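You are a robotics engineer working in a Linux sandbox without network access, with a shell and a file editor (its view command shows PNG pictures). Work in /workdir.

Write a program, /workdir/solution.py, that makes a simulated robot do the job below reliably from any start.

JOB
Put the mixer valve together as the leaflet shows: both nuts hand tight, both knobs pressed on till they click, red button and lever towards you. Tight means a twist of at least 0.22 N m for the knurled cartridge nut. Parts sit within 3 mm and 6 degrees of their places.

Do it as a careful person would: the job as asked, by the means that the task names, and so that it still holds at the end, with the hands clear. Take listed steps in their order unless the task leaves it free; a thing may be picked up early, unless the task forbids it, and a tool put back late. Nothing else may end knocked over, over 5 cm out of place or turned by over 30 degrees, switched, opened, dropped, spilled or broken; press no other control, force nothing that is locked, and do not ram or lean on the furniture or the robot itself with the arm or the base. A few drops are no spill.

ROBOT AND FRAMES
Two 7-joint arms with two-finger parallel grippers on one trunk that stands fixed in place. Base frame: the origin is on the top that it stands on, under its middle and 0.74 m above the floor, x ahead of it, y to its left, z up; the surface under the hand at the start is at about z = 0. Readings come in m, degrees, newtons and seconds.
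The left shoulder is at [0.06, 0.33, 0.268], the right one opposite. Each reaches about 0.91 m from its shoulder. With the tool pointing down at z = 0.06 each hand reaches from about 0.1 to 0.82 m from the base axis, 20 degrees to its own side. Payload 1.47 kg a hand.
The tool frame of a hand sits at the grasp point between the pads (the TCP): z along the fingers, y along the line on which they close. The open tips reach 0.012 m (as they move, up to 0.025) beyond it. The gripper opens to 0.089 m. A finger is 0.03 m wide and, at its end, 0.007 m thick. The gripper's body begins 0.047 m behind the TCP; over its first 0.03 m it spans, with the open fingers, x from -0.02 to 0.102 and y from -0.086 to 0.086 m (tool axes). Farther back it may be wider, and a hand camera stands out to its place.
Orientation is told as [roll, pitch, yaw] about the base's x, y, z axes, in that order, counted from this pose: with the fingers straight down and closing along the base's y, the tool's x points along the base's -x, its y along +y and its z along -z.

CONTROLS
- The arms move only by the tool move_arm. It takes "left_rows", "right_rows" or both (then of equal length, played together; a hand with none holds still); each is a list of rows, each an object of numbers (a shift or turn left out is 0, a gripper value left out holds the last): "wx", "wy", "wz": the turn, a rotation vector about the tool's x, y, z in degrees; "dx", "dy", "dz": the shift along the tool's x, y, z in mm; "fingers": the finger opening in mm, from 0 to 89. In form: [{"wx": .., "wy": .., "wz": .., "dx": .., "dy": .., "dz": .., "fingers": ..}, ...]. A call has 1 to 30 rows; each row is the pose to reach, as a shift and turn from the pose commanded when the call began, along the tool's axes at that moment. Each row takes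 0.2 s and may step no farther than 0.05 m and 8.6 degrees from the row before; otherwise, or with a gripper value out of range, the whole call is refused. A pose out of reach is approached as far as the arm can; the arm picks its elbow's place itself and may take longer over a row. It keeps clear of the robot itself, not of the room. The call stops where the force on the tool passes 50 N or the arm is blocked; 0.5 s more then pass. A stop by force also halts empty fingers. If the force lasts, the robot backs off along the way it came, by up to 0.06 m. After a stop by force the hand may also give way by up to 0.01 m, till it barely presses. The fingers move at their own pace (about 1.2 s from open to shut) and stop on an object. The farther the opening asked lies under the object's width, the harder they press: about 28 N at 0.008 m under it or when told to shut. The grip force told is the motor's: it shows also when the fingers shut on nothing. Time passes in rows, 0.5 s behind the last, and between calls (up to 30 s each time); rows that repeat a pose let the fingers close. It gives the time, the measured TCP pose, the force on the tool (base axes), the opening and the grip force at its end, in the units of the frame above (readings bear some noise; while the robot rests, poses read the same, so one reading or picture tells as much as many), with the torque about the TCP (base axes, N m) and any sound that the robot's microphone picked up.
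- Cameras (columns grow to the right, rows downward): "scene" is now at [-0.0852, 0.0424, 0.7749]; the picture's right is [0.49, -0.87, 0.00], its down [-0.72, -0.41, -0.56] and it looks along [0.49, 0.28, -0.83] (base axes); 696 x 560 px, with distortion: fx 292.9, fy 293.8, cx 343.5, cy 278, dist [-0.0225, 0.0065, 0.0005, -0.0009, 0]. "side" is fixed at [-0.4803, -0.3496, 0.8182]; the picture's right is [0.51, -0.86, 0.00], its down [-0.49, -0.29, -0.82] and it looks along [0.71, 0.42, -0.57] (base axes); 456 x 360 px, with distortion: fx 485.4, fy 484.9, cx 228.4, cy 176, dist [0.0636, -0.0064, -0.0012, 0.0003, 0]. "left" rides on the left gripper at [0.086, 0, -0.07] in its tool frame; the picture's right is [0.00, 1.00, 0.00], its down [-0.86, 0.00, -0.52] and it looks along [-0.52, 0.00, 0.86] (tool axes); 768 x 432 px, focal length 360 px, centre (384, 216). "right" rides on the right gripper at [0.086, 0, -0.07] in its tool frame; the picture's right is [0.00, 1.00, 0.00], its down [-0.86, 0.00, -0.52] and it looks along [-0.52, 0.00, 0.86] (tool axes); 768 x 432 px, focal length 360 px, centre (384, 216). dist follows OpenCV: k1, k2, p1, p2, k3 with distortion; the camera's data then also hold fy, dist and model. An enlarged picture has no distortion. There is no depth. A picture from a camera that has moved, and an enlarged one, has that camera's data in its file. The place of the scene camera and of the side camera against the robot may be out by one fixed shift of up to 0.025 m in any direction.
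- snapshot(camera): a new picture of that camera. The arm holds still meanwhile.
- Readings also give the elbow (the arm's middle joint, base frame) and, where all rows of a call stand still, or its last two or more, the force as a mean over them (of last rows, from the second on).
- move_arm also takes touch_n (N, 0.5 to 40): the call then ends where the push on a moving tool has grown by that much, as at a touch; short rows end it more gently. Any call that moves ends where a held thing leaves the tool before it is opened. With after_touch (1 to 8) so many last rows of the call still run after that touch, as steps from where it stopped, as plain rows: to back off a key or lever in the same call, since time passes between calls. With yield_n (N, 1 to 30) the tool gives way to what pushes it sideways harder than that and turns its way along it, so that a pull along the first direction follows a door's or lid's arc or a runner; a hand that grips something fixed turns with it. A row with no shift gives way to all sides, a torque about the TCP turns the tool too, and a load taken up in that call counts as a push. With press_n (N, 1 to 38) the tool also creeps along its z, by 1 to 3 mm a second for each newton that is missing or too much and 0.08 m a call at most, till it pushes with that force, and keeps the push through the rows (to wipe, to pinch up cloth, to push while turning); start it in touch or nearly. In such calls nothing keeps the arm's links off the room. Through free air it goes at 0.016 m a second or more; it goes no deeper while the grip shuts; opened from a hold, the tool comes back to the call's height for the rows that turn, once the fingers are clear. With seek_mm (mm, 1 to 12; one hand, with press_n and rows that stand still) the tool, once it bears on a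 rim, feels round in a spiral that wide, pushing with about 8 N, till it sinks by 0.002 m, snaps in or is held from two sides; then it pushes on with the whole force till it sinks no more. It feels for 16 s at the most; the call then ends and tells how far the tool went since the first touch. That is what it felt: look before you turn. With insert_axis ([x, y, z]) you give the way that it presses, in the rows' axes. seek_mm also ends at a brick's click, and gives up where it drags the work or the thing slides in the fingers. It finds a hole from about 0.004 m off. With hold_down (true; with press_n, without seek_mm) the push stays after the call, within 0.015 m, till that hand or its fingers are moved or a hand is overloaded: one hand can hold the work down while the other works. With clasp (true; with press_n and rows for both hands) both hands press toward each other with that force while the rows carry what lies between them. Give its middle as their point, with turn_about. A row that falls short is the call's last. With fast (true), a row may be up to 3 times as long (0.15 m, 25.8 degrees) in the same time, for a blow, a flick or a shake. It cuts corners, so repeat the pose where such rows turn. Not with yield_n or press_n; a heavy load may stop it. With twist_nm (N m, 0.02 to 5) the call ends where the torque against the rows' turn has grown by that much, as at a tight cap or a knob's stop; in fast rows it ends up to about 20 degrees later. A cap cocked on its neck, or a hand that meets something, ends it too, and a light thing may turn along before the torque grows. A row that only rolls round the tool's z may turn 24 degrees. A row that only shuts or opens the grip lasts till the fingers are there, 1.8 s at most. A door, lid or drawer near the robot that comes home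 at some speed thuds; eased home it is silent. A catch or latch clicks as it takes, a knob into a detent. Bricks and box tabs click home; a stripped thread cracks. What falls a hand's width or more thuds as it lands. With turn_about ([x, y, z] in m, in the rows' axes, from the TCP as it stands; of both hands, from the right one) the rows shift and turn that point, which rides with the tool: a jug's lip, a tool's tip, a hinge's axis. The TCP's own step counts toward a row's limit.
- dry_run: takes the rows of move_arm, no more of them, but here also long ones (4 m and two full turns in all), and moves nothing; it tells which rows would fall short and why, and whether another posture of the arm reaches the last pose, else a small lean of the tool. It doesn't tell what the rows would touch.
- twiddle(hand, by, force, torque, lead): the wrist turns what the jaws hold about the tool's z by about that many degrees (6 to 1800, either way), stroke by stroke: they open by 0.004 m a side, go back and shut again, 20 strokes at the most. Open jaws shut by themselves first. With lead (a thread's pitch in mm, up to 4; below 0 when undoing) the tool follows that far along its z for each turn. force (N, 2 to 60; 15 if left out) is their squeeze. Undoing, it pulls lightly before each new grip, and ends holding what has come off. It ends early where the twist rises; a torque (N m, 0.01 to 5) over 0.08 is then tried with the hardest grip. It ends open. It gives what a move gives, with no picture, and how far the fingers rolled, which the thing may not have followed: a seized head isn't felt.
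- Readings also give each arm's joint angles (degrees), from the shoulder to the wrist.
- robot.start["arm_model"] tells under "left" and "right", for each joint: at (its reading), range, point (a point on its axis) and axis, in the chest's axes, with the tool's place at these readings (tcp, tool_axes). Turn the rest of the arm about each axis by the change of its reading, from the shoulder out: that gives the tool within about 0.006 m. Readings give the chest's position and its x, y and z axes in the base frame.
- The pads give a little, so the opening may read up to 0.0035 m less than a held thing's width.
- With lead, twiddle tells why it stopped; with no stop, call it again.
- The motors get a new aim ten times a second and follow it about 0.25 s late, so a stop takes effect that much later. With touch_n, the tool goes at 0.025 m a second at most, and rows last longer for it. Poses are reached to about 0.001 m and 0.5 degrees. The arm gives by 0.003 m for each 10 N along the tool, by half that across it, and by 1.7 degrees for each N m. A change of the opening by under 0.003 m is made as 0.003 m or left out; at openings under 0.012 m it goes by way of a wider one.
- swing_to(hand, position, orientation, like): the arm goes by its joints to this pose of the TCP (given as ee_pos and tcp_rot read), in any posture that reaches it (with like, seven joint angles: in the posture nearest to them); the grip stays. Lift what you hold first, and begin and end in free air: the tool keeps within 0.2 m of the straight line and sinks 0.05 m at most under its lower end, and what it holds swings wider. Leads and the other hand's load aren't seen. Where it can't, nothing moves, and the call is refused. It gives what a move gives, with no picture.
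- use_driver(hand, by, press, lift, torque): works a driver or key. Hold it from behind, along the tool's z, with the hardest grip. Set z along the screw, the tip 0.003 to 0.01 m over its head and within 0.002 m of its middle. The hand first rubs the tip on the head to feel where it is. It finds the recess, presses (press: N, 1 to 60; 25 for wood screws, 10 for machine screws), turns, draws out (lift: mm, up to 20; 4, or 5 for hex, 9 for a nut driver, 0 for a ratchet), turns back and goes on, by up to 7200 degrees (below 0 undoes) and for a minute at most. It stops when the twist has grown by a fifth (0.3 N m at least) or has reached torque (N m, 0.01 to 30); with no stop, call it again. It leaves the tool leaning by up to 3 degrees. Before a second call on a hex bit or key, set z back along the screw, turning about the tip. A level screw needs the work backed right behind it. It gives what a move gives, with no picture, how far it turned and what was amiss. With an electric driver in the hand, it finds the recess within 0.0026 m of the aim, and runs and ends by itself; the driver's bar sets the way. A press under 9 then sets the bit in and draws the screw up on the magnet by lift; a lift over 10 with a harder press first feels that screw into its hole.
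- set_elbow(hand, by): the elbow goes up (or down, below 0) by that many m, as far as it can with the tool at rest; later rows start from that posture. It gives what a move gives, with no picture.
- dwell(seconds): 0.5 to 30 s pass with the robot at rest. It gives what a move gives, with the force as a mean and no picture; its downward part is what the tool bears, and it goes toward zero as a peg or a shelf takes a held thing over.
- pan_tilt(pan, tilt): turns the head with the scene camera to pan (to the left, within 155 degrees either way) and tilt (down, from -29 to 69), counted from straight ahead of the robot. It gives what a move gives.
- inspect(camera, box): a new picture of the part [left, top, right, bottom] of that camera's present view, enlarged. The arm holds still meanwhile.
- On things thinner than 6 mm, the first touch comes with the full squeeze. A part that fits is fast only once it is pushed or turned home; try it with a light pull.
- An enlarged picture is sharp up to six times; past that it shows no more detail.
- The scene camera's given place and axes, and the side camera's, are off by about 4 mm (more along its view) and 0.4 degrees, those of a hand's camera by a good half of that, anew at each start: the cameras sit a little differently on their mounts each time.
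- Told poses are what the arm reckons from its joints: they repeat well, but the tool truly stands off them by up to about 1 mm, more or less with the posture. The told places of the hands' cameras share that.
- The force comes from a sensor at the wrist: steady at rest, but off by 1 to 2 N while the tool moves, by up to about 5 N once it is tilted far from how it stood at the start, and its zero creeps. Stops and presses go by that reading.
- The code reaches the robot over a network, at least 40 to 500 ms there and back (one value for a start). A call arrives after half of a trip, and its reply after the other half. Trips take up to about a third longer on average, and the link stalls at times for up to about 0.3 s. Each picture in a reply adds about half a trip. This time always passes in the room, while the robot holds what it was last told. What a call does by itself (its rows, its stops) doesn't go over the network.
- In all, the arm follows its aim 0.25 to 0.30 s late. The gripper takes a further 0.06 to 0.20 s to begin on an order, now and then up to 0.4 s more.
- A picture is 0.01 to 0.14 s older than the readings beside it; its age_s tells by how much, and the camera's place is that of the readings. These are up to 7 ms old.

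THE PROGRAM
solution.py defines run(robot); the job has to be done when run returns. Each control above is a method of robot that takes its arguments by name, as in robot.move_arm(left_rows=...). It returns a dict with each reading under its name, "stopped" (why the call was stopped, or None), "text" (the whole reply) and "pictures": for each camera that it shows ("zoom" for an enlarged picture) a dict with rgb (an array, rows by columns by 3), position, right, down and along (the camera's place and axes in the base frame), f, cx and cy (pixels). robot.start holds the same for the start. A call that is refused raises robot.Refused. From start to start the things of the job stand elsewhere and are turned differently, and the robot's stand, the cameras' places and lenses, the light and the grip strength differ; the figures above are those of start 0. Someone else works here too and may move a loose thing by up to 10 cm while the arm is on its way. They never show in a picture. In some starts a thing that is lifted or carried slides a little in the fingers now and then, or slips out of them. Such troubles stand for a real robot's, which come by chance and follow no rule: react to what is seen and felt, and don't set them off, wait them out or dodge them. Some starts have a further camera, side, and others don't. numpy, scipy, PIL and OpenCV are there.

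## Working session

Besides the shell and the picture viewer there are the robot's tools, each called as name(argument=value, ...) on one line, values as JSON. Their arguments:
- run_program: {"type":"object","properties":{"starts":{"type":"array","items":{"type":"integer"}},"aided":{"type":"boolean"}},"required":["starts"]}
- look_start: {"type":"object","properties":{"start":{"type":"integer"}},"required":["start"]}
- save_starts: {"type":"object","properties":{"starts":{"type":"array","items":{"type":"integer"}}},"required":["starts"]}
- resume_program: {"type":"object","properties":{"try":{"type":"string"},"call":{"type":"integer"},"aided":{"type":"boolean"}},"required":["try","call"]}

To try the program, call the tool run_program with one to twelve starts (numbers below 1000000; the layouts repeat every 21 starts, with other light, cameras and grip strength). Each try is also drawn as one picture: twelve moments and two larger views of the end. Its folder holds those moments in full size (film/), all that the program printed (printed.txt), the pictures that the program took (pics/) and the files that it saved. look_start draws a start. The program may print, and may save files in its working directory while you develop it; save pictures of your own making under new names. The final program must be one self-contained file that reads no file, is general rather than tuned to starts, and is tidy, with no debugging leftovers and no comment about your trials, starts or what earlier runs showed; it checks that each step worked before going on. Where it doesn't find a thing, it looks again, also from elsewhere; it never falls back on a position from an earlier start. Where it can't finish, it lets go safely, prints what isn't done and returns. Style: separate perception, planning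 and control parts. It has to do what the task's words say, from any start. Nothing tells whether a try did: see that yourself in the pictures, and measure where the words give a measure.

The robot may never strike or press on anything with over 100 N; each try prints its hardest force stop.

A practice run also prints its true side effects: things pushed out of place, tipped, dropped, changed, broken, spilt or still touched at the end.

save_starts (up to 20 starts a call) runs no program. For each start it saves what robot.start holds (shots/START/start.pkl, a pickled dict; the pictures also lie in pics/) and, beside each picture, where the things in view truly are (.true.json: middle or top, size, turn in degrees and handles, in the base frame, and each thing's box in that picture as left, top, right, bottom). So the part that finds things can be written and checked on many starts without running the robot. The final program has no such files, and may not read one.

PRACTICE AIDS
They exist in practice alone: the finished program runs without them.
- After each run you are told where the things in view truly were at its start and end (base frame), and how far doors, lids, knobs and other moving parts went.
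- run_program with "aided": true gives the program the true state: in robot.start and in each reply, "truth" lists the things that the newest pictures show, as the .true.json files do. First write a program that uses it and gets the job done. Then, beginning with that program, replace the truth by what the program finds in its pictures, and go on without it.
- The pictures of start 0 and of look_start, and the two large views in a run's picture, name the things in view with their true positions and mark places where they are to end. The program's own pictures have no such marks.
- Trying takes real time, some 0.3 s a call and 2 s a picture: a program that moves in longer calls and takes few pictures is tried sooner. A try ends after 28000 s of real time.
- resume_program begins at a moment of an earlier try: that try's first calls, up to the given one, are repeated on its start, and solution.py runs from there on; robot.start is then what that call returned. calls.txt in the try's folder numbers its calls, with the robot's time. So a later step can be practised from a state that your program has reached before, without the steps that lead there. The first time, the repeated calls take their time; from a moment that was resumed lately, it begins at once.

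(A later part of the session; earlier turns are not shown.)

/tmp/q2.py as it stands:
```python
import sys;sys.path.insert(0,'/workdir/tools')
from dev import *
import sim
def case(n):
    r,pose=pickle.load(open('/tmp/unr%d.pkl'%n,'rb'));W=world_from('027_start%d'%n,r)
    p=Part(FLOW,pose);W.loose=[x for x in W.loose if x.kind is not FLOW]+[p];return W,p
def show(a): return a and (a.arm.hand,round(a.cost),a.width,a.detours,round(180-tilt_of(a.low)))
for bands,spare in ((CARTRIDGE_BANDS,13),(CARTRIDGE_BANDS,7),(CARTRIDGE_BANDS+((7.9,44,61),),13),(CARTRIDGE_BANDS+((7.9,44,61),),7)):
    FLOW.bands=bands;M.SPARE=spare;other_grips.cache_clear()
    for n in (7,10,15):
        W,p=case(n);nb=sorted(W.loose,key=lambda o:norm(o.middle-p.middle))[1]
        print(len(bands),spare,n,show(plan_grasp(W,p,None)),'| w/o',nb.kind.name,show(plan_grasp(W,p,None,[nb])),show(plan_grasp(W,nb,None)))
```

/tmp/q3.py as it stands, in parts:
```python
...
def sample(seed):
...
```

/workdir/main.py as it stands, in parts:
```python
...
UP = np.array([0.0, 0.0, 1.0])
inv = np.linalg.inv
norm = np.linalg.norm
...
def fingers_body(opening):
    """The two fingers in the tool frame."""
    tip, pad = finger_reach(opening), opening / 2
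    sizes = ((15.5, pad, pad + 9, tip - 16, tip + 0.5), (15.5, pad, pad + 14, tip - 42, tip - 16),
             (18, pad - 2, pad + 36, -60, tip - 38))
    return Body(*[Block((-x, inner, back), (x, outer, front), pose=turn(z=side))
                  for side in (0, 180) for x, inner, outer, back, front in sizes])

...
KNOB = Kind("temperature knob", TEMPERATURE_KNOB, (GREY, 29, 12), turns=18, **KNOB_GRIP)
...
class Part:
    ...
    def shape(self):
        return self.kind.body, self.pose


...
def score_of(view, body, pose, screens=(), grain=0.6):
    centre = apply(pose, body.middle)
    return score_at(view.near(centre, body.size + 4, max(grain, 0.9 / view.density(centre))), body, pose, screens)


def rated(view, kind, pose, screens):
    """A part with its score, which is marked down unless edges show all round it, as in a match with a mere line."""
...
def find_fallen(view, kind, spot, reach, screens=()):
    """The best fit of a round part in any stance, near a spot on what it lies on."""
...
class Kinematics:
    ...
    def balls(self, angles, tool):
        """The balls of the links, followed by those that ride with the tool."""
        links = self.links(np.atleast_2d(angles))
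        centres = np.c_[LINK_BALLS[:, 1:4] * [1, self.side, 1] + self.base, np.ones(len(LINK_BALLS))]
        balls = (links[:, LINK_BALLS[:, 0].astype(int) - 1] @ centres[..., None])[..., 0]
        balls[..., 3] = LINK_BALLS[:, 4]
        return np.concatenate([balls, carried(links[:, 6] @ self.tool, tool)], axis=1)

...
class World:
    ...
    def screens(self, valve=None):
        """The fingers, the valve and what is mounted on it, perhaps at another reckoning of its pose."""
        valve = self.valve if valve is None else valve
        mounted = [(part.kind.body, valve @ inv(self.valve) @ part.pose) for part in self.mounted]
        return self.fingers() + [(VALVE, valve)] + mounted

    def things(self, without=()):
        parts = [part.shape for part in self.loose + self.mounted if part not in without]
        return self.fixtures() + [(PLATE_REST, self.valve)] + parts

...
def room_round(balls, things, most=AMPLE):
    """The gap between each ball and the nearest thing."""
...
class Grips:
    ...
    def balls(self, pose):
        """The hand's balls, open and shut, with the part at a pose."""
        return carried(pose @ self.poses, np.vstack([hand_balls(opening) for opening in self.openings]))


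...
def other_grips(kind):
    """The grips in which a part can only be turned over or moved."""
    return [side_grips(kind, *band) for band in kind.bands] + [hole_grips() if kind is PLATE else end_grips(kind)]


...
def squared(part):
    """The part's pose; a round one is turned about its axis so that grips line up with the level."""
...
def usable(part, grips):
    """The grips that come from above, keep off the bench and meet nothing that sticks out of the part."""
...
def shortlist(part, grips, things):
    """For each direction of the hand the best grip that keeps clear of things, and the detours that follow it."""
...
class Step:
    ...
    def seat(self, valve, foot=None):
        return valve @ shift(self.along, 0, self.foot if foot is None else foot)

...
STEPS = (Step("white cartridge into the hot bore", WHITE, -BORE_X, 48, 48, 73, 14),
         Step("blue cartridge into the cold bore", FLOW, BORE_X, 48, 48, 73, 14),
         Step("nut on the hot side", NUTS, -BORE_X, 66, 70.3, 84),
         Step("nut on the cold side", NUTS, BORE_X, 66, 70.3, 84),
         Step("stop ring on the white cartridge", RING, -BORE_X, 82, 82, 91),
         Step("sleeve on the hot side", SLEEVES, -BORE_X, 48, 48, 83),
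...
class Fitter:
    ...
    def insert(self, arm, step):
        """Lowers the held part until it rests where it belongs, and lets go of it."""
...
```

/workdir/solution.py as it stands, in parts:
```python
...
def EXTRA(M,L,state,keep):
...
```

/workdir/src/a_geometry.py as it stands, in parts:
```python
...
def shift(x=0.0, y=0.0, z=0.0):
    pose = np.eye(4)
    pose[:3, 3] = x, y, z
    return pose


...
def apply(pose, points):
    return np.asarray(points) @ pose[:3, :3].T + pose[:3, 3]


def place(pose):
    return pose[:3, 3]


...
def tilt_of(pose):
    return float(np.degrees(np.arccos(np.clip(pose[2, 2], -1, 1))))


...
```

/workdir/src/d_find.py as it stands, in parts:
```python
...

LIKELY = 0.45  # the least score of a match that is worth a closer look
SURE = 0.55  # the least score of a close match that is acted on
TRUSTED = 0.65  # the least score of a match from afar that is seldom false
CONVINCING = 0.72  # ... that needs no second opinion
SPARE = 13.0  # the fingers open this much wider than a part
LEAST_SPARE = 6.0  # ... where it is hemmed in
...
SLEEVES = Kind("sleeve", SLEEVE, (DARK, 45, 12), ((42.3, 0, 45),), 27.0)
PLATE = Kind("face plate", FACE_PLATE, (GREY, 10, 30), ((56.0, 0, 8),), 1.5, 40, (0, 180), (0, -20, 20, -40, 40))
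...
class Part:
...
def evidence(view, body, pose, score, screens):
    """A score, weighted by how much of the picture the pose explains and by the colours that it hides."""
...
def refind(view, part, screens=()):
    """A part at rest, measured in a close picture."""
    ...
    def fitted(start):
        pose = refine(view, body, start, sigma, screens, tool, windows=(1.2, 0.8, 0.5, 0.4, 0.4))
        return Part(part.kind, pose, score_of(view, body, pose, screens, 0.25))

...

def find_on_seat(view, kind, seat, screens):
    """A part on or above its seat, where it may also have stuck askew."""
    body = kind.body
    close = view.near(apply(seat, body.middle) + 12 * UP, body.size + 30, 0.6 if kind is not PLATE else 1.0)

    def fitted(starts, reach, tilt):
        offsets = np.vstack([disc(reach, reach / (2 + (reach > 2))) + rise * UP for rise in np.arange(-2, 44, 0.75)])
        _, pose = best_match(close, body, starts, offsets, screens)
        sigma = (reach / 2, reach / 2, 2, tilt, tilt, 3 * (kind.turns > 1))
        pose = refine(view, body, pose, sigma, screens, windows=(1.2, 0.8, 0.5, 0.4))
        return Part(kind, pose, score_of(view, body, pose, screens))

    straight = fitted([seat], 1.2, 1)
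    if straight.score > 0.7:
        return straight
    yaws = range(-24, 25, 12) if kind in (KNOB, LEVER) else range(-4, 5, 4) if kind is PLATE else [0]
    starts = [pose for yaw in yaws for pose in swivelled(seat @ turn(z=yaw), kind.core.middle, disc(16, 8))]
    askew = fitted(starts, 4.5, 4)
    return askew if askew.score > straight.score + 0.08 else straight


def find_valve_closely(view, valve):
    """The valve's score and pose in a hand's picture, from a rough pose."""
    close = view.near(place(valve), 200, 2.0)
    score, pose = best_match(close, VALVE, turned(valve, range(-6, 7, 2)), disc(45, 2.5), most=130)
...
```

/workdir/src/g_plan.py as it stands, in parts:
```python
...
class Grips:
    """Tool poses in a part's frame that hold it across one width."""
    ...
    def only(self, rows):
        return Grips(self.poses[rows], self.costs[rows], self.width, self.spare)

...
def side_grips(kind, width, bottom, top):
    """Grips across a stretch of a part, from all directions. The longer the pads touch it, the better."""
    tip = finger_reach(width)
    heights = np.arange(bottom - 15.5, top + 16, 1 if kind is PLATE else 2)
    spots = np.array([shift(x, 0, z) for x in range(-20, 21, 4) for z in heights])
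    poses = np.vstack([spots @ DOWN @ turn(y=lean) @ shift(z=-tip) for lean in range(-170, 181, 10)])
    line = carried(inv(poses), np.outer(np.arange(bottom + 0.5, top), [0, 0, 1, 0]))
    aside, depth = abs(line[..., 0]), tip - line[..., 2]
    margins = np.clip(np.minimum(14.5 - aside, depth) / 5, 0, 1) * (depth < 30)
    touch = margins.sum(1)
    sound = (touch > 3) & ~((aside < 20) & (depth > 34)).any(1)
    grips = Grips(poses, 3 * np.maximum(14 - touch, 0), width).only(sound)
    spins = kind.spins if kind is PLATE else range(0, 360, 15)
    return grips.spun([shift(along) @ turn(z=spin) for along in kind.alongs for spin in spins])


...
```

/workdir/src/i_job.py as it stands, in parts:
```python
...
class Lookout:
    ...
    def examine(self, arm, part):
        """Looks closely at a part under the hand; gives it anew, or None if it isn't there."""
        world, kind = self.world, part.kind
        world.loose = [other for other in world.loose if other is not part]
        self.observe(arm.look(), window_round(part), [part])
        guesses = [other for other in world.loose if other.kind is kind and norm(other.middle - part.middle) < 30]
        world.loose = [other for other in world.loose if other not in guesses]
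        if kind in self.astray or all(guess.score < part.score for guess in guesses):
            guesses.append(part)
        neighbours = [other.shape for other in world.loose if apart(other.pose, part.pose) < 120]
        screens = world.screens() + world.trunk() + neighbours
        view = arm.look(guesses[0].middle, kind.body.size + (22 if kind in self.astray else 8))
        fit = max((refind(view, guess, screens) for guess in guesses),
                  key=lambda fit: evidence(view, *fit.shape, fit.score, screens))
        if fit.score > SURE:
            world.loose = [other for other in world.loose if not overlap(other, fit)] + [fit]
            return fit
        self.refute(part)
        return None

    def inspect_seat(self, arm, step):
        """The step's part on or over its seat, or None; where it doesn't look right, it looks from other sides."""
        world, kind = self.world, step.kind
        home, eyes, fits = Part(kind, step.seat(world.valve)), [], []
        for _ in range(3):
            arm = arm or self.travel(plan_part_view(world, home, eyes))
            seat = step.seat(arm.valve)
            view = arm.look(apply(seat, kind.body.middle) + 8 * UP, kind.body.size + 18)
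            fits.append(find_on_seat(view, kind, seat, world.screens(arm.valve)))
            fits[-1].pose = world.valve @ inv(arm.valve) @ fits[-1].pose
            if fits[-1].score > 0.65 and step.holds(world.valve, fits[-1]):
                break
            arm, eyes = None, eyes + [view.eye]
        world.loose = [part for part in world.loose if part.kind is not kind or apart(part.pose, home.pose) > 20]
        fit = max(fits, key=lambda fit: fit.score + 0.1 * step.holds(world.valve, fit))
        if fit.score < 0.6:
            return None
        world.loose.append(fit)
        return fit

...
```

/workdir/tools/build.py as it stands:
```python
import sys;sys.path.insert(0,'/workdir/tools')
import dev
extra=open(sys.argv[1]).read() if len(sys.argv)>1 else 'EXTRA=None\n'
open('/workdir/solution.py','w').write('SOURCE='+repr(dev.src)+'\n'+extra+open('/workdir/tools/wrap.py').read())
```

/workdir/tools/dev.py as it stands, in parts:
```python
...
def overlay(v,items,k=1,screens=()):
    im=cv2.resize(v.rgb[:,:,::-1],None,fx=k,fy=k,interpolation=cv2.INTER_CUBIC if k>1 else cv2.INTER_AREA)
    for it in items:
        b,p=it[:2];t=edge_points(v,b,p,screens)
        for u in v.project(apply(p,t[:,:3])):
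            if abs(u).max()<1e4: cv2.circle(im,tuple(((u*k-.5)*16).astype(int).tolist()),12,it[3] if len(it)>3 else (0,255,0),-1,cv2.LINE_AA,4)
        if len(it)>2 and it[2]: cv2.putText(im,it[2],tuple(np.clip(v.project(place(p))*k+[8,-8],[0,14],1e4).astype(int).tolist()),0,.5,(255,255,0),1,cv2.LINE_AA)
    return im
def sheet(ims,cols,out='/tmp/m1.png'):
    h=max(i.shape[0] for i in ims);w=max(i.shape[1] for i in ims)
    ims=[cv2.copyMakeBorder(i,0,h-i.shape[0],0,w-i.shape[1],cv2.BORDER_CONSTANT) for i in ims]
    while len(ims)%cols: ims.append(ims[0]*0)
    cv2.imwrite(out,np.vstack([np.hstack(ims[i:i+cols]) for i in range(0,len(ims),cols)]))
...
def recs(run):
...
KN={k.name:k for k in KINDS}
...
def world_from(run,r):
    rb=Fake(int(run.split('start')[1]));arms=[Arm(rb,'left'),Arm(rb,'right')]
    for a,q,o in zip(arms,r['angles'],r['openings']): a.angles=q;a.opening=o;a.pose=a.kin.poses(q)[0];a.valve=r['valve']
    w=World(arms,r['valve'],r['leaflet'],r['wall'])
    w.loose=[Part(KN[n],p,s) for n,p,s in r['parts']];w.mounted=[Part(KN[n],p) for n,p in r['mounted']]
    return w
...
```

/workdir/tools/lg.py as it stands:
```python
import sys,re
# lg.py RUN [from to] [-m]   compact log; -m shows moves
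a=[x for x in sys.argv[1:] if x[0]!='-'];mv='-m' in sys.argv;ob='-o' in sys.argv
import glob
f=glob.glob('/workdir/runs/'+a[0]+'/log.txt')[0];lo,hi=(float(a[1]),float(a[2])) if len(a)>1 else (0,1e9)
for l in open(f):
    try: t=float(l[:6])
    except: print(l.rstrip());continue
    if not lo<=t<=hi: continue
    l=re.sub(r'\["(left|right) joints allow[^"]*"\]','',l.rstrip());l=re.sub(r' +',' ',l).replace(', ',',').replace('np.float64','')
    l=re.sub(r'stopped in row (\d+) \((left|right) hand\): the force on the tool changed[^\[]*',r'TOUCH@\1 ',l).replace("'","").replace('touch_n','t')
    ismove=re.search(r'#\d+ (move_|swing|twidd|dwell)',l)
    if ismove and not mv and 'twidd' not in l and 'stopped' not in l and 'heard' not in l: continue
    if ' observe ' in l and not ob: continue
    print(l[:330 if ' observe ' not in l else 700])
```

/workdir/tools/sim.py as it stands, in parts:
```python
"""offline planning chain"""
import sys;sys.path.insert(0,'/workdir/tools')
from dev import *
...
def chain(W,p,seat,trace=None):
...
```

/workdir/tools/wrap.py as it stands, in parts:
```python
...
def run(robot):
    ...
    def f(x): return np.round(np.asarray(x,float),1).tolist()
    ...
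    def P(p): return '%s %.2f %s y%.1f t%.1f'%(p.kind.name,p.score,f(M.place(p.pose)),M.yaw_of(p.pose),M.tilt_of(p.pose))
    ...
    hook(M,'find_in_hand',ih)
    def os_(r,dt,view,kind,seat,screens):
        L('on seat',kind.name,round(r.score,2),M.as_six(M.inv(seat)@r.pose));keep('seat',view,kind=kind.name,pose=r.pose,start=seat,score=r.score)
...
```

```bash
cd /workdir; grep -n "LEAST_SPARE\|approach.opening\|CARTRIDGE_BANDS =" src/*.py | cut -c1-150; cat > /tmp/q4.py <<'EOF'
import sys;sys.path.insert(0,'/tmp')
from q3 import *
for seed in (33,150):
    W,p,st,name=sample(seed);q=Part(p.kind,squared(p))
    print(seed,[(o.kind.name,apply(inv(W.valve),o.middle).round()) for o in W.loose if norm(o.middle-p.middle)<130])
    for g in other_grips(p.kind):
        g=replace(g,spare=6);u=usable(q,g);s,d=shortlist(q,g,W.things([p]));print('  ',g.width,len(g.poses),len(u.poses),len(s.poses))
        if len(u.poses):
            b=u.balls(q.pose);r=room_round(b.reshape(-1,4),W.things([p])).reshape(b.shape[:2]).min(1);print('   best room',np.sort(r)[-5:])
EOF
python3 /tmp/q4.py
```

```text
src/d_find.py:10:LEAST_SPARE = 6.0  # ... where it is hemmed in
src/d_find.py:39:CARTRIDGE_BANDS = ((18.1, 27, 41), (24.0, 3, 26), (7.9, 44, 61))
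src/g_plan.py:256:                (approach.opening, approach.width), approach.detours = grips.openings, int(count)
src/g_plan.py:263:    for spare, good_enough in ((SPARE, DETOUR + 30), (LEAST_SPARE, np.inf)):
src/i_job.py:247:        arm.grip(approach.opening)
src/i_job.py:255:                arm.grip(approach.opening)
src/i_job.py:275:                approach.arm.grip(approach.opening)
33 [('face plate', array([ -19., -144.,   16.])), ('stop ring', array([ 43., -70.,   4.]))]
   29.6 60048 312 1
   best room [-2.03 -1.05 -1.04 -1.01  1.77]
   8.9 288 0 0
150 [('lever knob', array([ 116., -165.,   14.])), ('stop ring', array([ 42., -70.,   4.]))]
   29.6 60048 312 1
   best room [-2.1  -1.76 -1.36 -0.16  0.92]
   8.9 288 0 0
```

```bash
cd /workdir; cat > /tmp/e.py <<'EOF'
import sys;sys.path.insert(0,'/tmp');from ed import sub
sub('g_plan.py','''    """Grips across a stretch of a part, from all directions. The longer the pads touch it, the better."""''','''    """Grips across a stretch of a part, from all directions; best where it is thick and the pads touch much of it."""''')
sub('g_plan.py','grips = Grips(poses, 3 * np.maximum(14 - touch, 0), width).only(sound)','grips = Grips(poses, 3 * np.maximum(14 - touch, 0) + 25 * max(18 - width, 0), width).only(sound)')
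EOF
python3 /tmp/e.py
cat > /tmp/q5.py <<'EOF'
import sys;sys.path.insert(0,'/workdir/tools')
from dev import *
ims=[]
for run in sorted(os.path.basename(x) for x in glob.glob('/workdir/runs/027_*')):
    R=recs(run)
    for i,r in enumerate(R):
        if r['tag']=='seat' and r['score']<.65 and r['kind']!='face plate' and r['view'] is not None:
            o=[x for x in R[:i] if x['tag']=='observe'][-1];W=world_from(run,o);k=KN[r['kind']]
            st=min([s for s in STEPS if s.kind is k],key=lambda s:norm(place(s.seat(W.valve))-place(r['start'])))
            W.mounted=[Part(s.kind,s.seat(W.valve)) for s in STEPS[:STEPS.index(st)]]
            valve=r['start']@inv(st.seat(shift()));scr=[(fingers_body(70),r['tcp'])]+W.screens(valve)[2:]
            t=time.time();f=find_fallen(r['view'],k,place(r['start'])*[1,1,0]+(st.entry-12)*UP,22,scr)
            print(run[9:],r['n'],k.name[:9],'%.2f -> %.2f'%(r['score'],f.score),apply(inv(valve),f.middle).round(),'t%.0f'%tilt_of(f.pose),end=' | ')
            if f.score>.5: ims.append(overlay(r['view'],[f.shape+('%s %d %.2f'%(run[9:],r['n'],f.score),)],.5,scr))
    print()
sheet(ims,4)
EOF
timeout 570 python3 /tmp/q5.py
```

```text
10 137 blue cart 0.31 -> 0.39 [55. -1. 96.] t33 | 10 139 blue cart 0.33 -> 0.39 [50. 10. 98.] t26 | 10 141 blue cart 0.28 -> 0.37 [50.  4. 89.] t85 | 
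12 51 white car 0.28 -> 0.42 [-61.  -5. 107.] t33 | 12 54 white car 0.32 -> 0.28 [-34.  12.  97.] t55 | 12 56 white car 0.31 -> 0.41 [-27.   6. 101.] t33 | 
15 52 white car 0.33 -> 0.29 [-33.  12.  98.] t55 | 15 54 white car 0.22 -> 0.27 [-61.  17. 109.] t39 | 15 57 white car 0.30 -> 0.40 [-19.  -4. 113.] t31 | 15 171 blue cart 0.24 -> 0.39 [52. 10. 96.] t34 | 15 173 blue cart 0.35 -> 0.40 [51. -2. 90.] t27 | 15 176 blue cart 0.35 -> 0.44 [ 47. -13.  96.] t34 | 
4 328 stop ring 0.24 -> 0.26 [-43.  -5.  93.] t30 | 4 330 stop ring 0.23 -> 0.28 [-41.   4.  89.] t33 | 4 332 stop ring 0.21 -> 0.39 [-70.  -1.  88.] t105 | 4 391 sleeve 0.24 -> 0.74 [-33. -11. 105.] t45 | 4 393 sleeve 0.44 -> 0.92 [-32. -11. 103.] t36 | 4 395 sleeve 0.53 -> 0.86 [-32. -11. 103.] t36 | 4 583 sleeve 0.20 -> 0.22 [ 30.   0. 113.] t60 | 4 585 sleeve 0.09 -> 0.18 [ 20. -35. 103.] t72 | 4 587 sleeve 0.20 -> 0.27 [ 50.  18. 101.] t63 | 4 686 temperatu 0.20 -> 0.53 [-48.  21. 115.] t58 | 4 688 temperatu 0.48 -> 0.40 [-41.  12. 115.] t91 | 4 690 temperatu 0.50 -> 0.44 [-40.  -5. 109.] t14 | 
7 52 white car 0.34 -> 0.32 [-34.   8.  87.] t65 | 7 54 white car 0.34 -> 0.27 [-59.  19.  94.] t56 | 7 58 white car 0.28 -> 0.39 [-28.   4.  96.] t29 | 7 201 blue cart 0.26 -> 0.37 [ 54.  14. 103.] t30 | 7 203 blue cart 0.28 -> 0.41 [52. -1. 92.] t27 | 7 206 blue cart 0.35 -> 0.44 [ 47. -14.  99.] t31 | 
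9 131 blue cart 0.28 -> 0.40 [ 53.   4. 100.] t25 | 9 134 blue cart 0.23 -> 0.40 [39. 14. 96.] t33 | 9 137 blue cart 0.34 -> 0.43 [ 47. -15. 101.] t31 | 9 208 cartridge 0.47 -> 0.58 [-44.  14.  80.] t12 | 9 210 cartridge 0.40 -> 0.41 [-36.  23.  85.] t89 | 9 212 cartridge 0.56 -> 0.62 [-53.   5.  85.] t34 | 
```

View /tmp/m1.png

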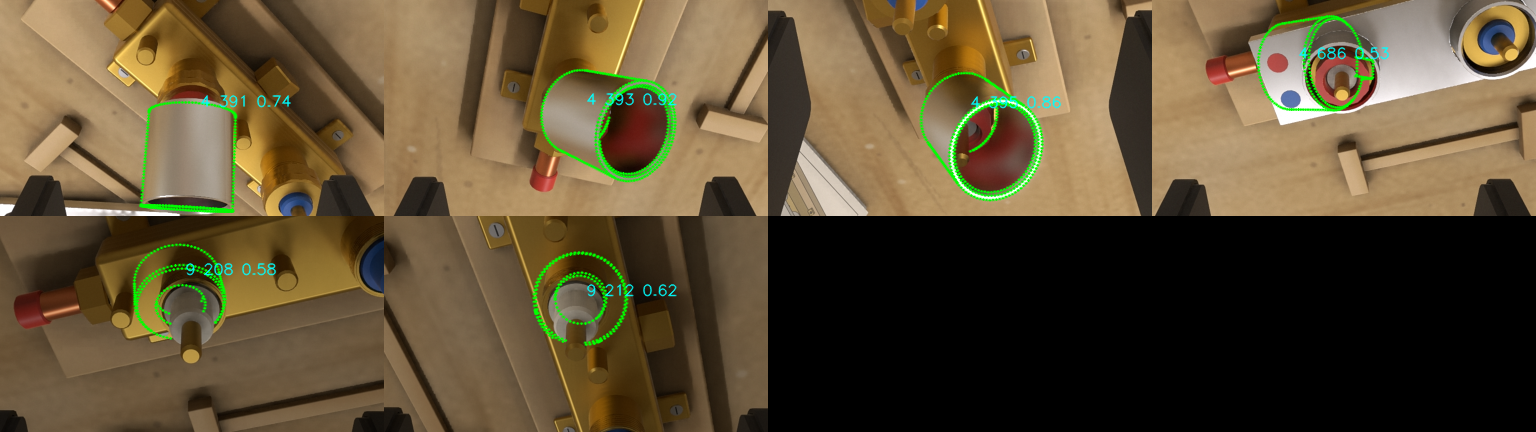

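```bash
cd /workdir; cat runs/027_start9/printed.txt | cut -c1-160; python3 tools/lg.py 027_start9 1500 2300 | grep "TRUE\|EXC\|refind" | cut -c1-150 | head -30
```

```text
s 107 down OK white 150; s 275 down OK blue 103; 344 fit Slipped('the cartridge nut slipped from the fingers')
ssOK nut 59;  456 down  495 down sOK nut 42; s 621 down OK ring 68; sssOK sleeve 62; sssss829 travel Setback('there is no free way')
ssssss 994 down ssssssssssssssssssss1311 fit GiveUp("I can't find the sleeve")

FAIL sleeve on the cold side I can't find the sleeve t 1311.3
ssOK plate 67; ss1446 fit Slipped('the temperature knob slipped from the fingers')
s 1480 down 1514 travel Slipped('the temperature knob slipped from the fingers')
sssssssssssssss 2242 down OK temperature 0; 2315 travel Slipped('the lever knob slipped from the fingers')
sOK lever 0; t 2363.7 real 4709 cpu 1150
1514.3 #711 EXC in travel Slipped(the temperature knob slipped from the fingers)
1588.5 #722 refind temperature knob 0.76 [545.7,348.9,20.7] y-40.8 t89.6 was temperature knob 0.64 [545.5,348.8,20.4] y-41.6 t89.6
1588.5 #722 refind temperature knob 0.73 [545.8,349.1,21.2] y-42.5 t90.3 was temperature knob 0.55 [546.0,349.7,20.7] y-39.9 t90.3
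1588.5 #722 TRUE temperature knob [([0.538,0.337,0.019],90,-41.0)]
1614.6 #726 refind temperature knob 0.50 [530.0,325.3,21.1] y136.4 t90.1 was temperature knob 0.51 [530.7,324.6,20.9] y135.7 t90.1
1614.6 #726 refind temperature knob 0.35 [543.0,351.0,20.7] y-39.6 t89.6 was temperature knob 0.76 [545.7,348.9,20.7] y-40.8 t89.6
1614.6 #726 TRUE temperature knob [([0.538,0.337,0.019],90,-41.0)]
1675.1 #742 refind temperature knob 0.74 [545.9,349.4,20.9] y-40.7 t89.7 was temperature knob 0.55 [545.7,349.1,20.3] y-41.2 t89.7
1675.1 #742 refind temperature knob 0.75 [545.9,349.3,20.9] y-40.5 t89.6 was temperature knob 0.60 [546.9,348.4,20.4] y-40.7 t89.6
1675.1 #742 TRUE temperature knob [([0.538,0.337,0.019],90,-41.0)]
1704.4 #746 refind temperature knob 0.48 [542.6,351.0,20.9] y-40.5 t89.6 was temperature knob 0.75 [545.9,349.3,20.9] y-40.5 t89.6
1704.4 #746 TRUE temperature knob [([0.538,0.337,0.019],90,-41.0)]
1803.8 #755 refind temperature knob 0.38 [790.2,624.5,28.7] y32.7 t45.0 was temperature knob 0.66 [784.7,626.6,29.2] y33.7 t45.0
1803.8 #755 TRUE temperature knob [([0.538,0.337,0.019],90,-41.0)]
1836.7 #758 refind temperature knob 0.05 [818.4,606.9,25.6] y77.9 t46.4 was temperature knob 0.67 [814.1,604.3,25.7] y87.4 t46.4
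1836.7 #758 TRUE temperature knob [([0.538,0.337,0.019],90,-41.0)]
1886.5 #763 refind temperature knob 0.12 [724.9,728.0,21.0] y107.7 t49.2 was temperature knob 0.58 [730.3,725.6,21.3] y111.7 t49.2
1886.5 #763 TRUE temperature knob [([0.538,0.337,0.019],90,-41.0)]
1937.3 #768 refind temperature knob 0.29 [749.5,655.1,36.9] y43.3 t49.4 was temperature knob 0.62 [748.2,661.1,37.0] y43.9 t49.4
1937.3 #768 TRUE temperature knob [([0.538,0.337,0.019],90,-41.0)]
1987.9 #783 refind temperature knob 0.63 [545.8,350.1,20.9] y-42.1 t90.5 was temperature knob 0.51 [546.1,350.2,20.5] y-41.7 t90.5
1987.9 #783 refind temperature knob 0.54 [543.9,350.2,24.0] y-43.2 t95.0 was temperature knob 0.61 [546.6,350.8,24.0] y-42.9 t95.0
1987.9 #783 TRUE temperature knob [([0.538,0.337,0.019],90,-41.0)]
2013.4 #789 refind temperature knob 0.49 [531.4,351.8,22.1] y48.6 t90.0 was temperature knob 0.47 [530.8,352.0,20.8] y48.3 t90.0
2013.4 #789 refind temperature knob 0.49 [546.0,351.3,20.9] y-41.1 t90.5 was temperature knob 0.63 [545.8,350.1,20.9] y-42.1 t90.5
2013.4 #789 TRUE temperature knob [([0.538,0.337,0.019],90,-41.0)]
2097.2 #804 refind temperature knob 0.06 [162.6,-544.5,20.7] y-113.9 t89.8 was temperature knob 0.54 [155.7,-545.4,20.7] y-124.3 t89.8
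2097.2 #804 TRUE temperature knob [([0.538,0.337,0.019],90,-41.0)]
2195.0 #813 refind temperature knob 0.76 [545.7,347.6,17.9] y-41.6 t89.5 was temperature knob 0.54 [545.5,349.0,20.3] y-42.3 t89.5
2195.0 #813 refind temperature knob 0.27 [527.7,328.0,19.0] y138.7 t89.6 was temperature knob 0.65 [524.9,326.6,20.6] y139.8 t89.6
```

```bash
cd /workdir; cat > /tmp/q6.py <<'EOF'
import sys;sys.path.insert(0,'/workdir/tools')
from dev import *
R=recs('027_start9');ims=[];seen=set()
true=[r['pose'] for r in R if r['tag']=='refind' and r['n']==742][0]
for r in R:
    if r['tag']=='refind' and r['n'] in (722,726,746,789) and r['n'] not in seen:
        seen.add(r['n']);v=r['view'];scr=[(fingers_body(54),r['tcp'])]
        ims+=[overlay(v,[],.5),overlay(v,[(KNOB.body,true,'%d %.2f %.2f'%(r['n'],score_of(v,KNOB.body,true,scr),rated(v,KNOB,true,scr).score))],.5,scr)]
sheet(ims,4)
EOF
python3 /tmp/q6.py
```

```text
(no output)
```

View /tmp/m1.png

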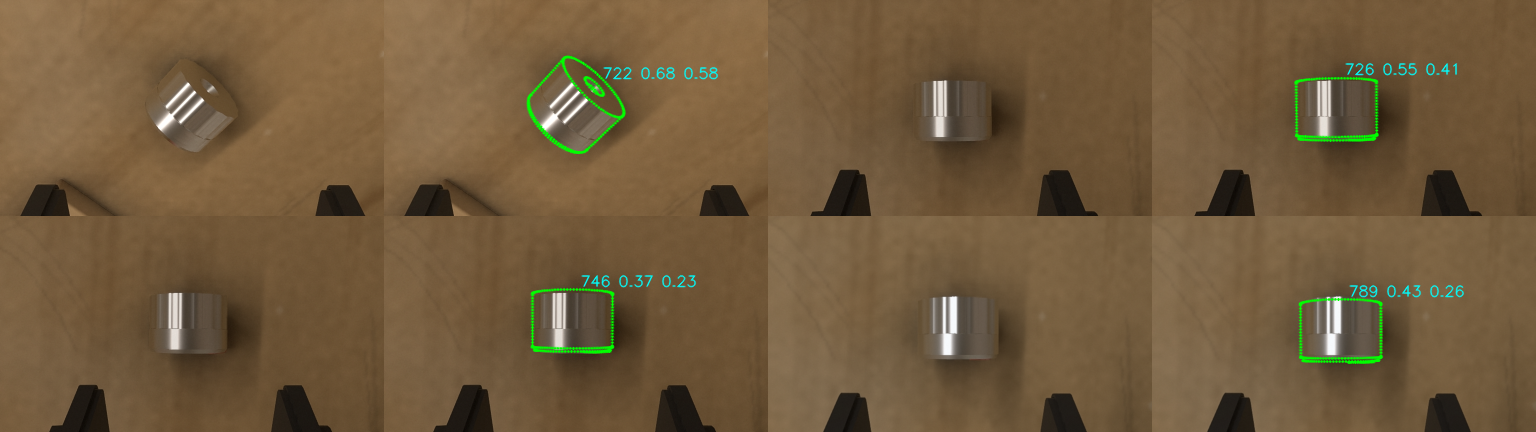

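```bash
cd /workdir; cat > /tmp/e.py <<'EOF'
import sys;sys.path.insert(0,'/tmp');from ed import sub
sub('i_job.py','''        fit = max((refind(view, guess, screens) for guess in guesses),
                  key=lambda fit: evidence(view, *fit.shape, fit.score, screens))
        if fit.score > SURE:
''','''        fits = {guess: refind(view, guess, screens) for guess in guesses}
        fit = max(fits.values(), key=lambda fit: evidence(view, *fit.shape, fit.score, screens))
        if fit.score <= SURE and part.score > CONVINCING and fits.get(part, fit).score > FAINT:
            fit = replace(fits.get(part, fit), score=SURE + 0.8 * (part.score - SURE))
        if fit.score > SURE:
''')
sub('d_find.py','''LIKELY = 0.45  # the least score of a match that is worth a closer look
SURE = 0.55  # the least score of a close match that is acted on
TRUSTED = 0.65  # the least score of a match from afar that is seldom false
CONVINCING = 0.72  # ... that needs no second opinion
''','''# The least score of a match ...
FAINT = 0.33  # that shows a known part to be still there; chrome that mirrors the bench may score no more
LIKELY = 0.45  # that is worth a closer look
SURE = 0.55  # from near by that is acted on
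TRUSTED = 0.65  # from afar that is seldom false
CONVINCING = 0.72  # that needs no second opinion

''')
sub('d_find.py','''    askew = fitted(starts, 4.5, 4)
    return askew if askew.score > straight.score + 0.08 else straight
''','''    askew = fitted(starts, 4.5, 4)
    best = askew if askew.score > straight.score + 0.08 else straight
    if best.score > TRUSTED or kind is PLATE:
        return best
    perched = find_fallen(view, kind, np.r_[seat[:2, 3], perch], 22, screens)
    return perched if perched.score > CONVINCING else best
''')
sub('d_find.py','''def find_on_seat(view, kind, seat, screens):
    """A part on or above its seat, where it may also have stuck askew."""''','''def find_on_seat(view, kind, seat, perch, screens):
    """A part on or above its seat, where it may also have stuck askew or hang at the height `perch`."""''')
sub('i_job.py','find_on_seat(view, kind, seat, world.screens(arm.valve))','find_on_seat(view, kind, seat, step.entry - 12, world.screens(arm.valve))')
EOF
python3 /tmp/e.py; sed -i 's/def os_(r,dt,view,kind,seat,screens):/def os_(r,dt,view,kind,seat,*a):/' tools/wrap.py
cat > /tmp/q7.py <<'EOF'
import sys;sys.path.insert(0,'/workdir/tools')
from dev import *
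import sim
run='027_start4';R=recs(run)
i=[i for i,r in enumerate(R) if r['tag']=='seat' and r['n']==393][0];r=R[i]
o=[x for x in R[:i] if x['tag']=='observe'][-1];W=world_from(run,o)
scr=[(fingers_body(70),r['tcp'])]+W.screens()[2:]
p=find_on_seat(r['view'],SLEEVES,r['start'],71,scr);W.loose.append(p);print(P(p),p.bottom)
print(sim.chain(W,p,STEPS[5].seat(W.valve)))
EOF
python3 /tmp/q7.py; python3 /tmp/q2.py 2>&1 | tail -3; (timeout 500 python3 tools/sim.py 0 1 2 3 4 5 6 7 8 9 > /tmp/s1.txt & timeout 500 python3 tools/sim.py 10 11 12 13 14 15 16 17 18 19 > /tmp/s2.txt; wait); cut -c1-170 /tmp/s1.txt /tmp/s2.txt
```

```text
sleeve 0.92 [388.  135.9  84.3] y180 t36 71.90949229329783
(' [t36 r r555 c44 w42 lean36 q3 0 q5 -52 q6 45 0.3s]', 0)
4 7 7 ('left', 373, 24.0, 2, 25) | w/o stop ring ('left', 373, 24.0, 2, 25) ('left', 162, 29.6, 1, 10)
4 7 10 ('right', 361, 18.1, 2, 15) | w/o cartridge nut ('right', 361, 18.1, 2, 15) ('right', 93, 35.0, 1, 0)
4 7 15 None | w/o lever knob None ('right', 92, 41.4, 1, 0)
1 cartridge nut  [t0 l r745 c124 w35 lean20 q3 0 q5 -13 q6 35 1.4s] ->lean20 [t0 l r364 c37 w35 lean0 q3 0 q5 -0 q6 25 0.3s]
3 lever knob  [t0 r r408 c101 w41 lean20 q3 0 q5 10 q6 54 2.7s] ->lean20 [t0 r r356 c32 w41 lean0 q3 0 q5 0 q6 25 0.2s]
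5 cartridge nut  [t0 r r409 c140 w35 lean10 q3 0 q5 -16 q6 35 1.6s] ->lean10 [t0 r r712 c47 w35 lean0 q3 0 q5 -0 q6 68 0.2s]
5 sleeve  [t0 r r123 c121 w42 lean40 q3 0 q5 1 q6 64 6.3s] ->lean40 [t0 l r399 c47 w42 lean0 q3 0 q5 0 q6 30 0.2s]
6 sleeve  [t0 l r358 c100 w42 lean20 q3 0 q5 19 q6 48 7.2s] ->lean20 [t0 l r463 c32 w42 lean0 q3 0 q5 0 q6 34 0.2s]
8 white cartridge  [t0 r r588 c115 w24 lean20 q3 0 q5 31 q6 40 8.1s] ->lean20 [t0 r r367 c21 w18 lean0 q3 0 q5 -0 q6 30 0.3s]
8 cartridge nut  [t0 l r395 c117 w35 lean30 q3 0 q5 41 q6 46 1.4s] ->lean30 [t0 l r408 c38 w35 lean0 q3 0 q5 0 q6 27 0.2s]
11 sleeve  [t0 r r771 c81 w42 lean20 q3 0 q5 15 q6 48 6.8s] ->lean20 [t0 r r370 c35 w42 lean0 q3 0 q5 0 q6 29 0.2s]
13 cartridge nut  [t0 r r609 c125 w35 lean30 q3 0 q5 44 q6 44 1.9s] ->lean30 [t0 l r534 c39 w35 lean0 q3 0 q5 0 q6 38 0.2s]
17 cartridge nut  [t0 l r370 c121 w35 lean30 q3 0 q5 3 q6 65 1.3s] ->lean30 [t0 l r336 c40 w35 lean0 q3 0 q5 0 q6 23 0.3s]
17 lever knob  [t0 r r445 c110 w41 lean20 q3 0 q5 17 q6 53 2.3s] ->lean20 [t0 r r700 c31 w41 lean0 q3 0 q5 -0 q6 64 0.1s]
18 sleeve  [t0 r r530 c113 w42 lean20 q3 0 q5 38 q6 25 8.0s] ->lean20 [t0 l r505 c40 w42 lean0 q3 0 q5 -0 q6 38 0.2s]
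18 temperature knob  [t0 l r438 c99 w41 lean0 q3 0 q5 -0 q6 30 3.6s] ->lean0 [t0 l r456 c29 w41 lean0 q3 0 q5 -0 q6 31 0.1s]
18 lever knob  [t0 l r360 c101 w41 lean20 q3 0 q5 23 q6 44 2.3s] ->lean20 [t0 l r456 c21 w41 lean0 q3 0 q5 -0 q6 31 0.1s]
```

```bash
cd /workdir; cat > /tmp/e.py <<'EOF'
import sys;sys.path.insert(0,'/tmp');from ed import sub
sub('i_job.py','''        if fit.score <= SURE and part.score > CONVINCING and fits.get(part, fit).score > FAINT:
            fit = replace(fits.get(part, fit), score=SURE + 0.8 * (part.score - SURE))
''','''        if kind in self.astray and fit.score <= SURE and part.score > CONVINCING and fits[part].score > FAINT:
            fit = replace(fits[part], score=TRUSTED)
''')
EOF
python3 /tmp/e.py; python3 tools/build.py; awk 'length>120' main.py; grep -c "EXTRA" solution.py; grep -n "^EXTRA" solution.py
```

```text
2
2:EXTRA=None
```

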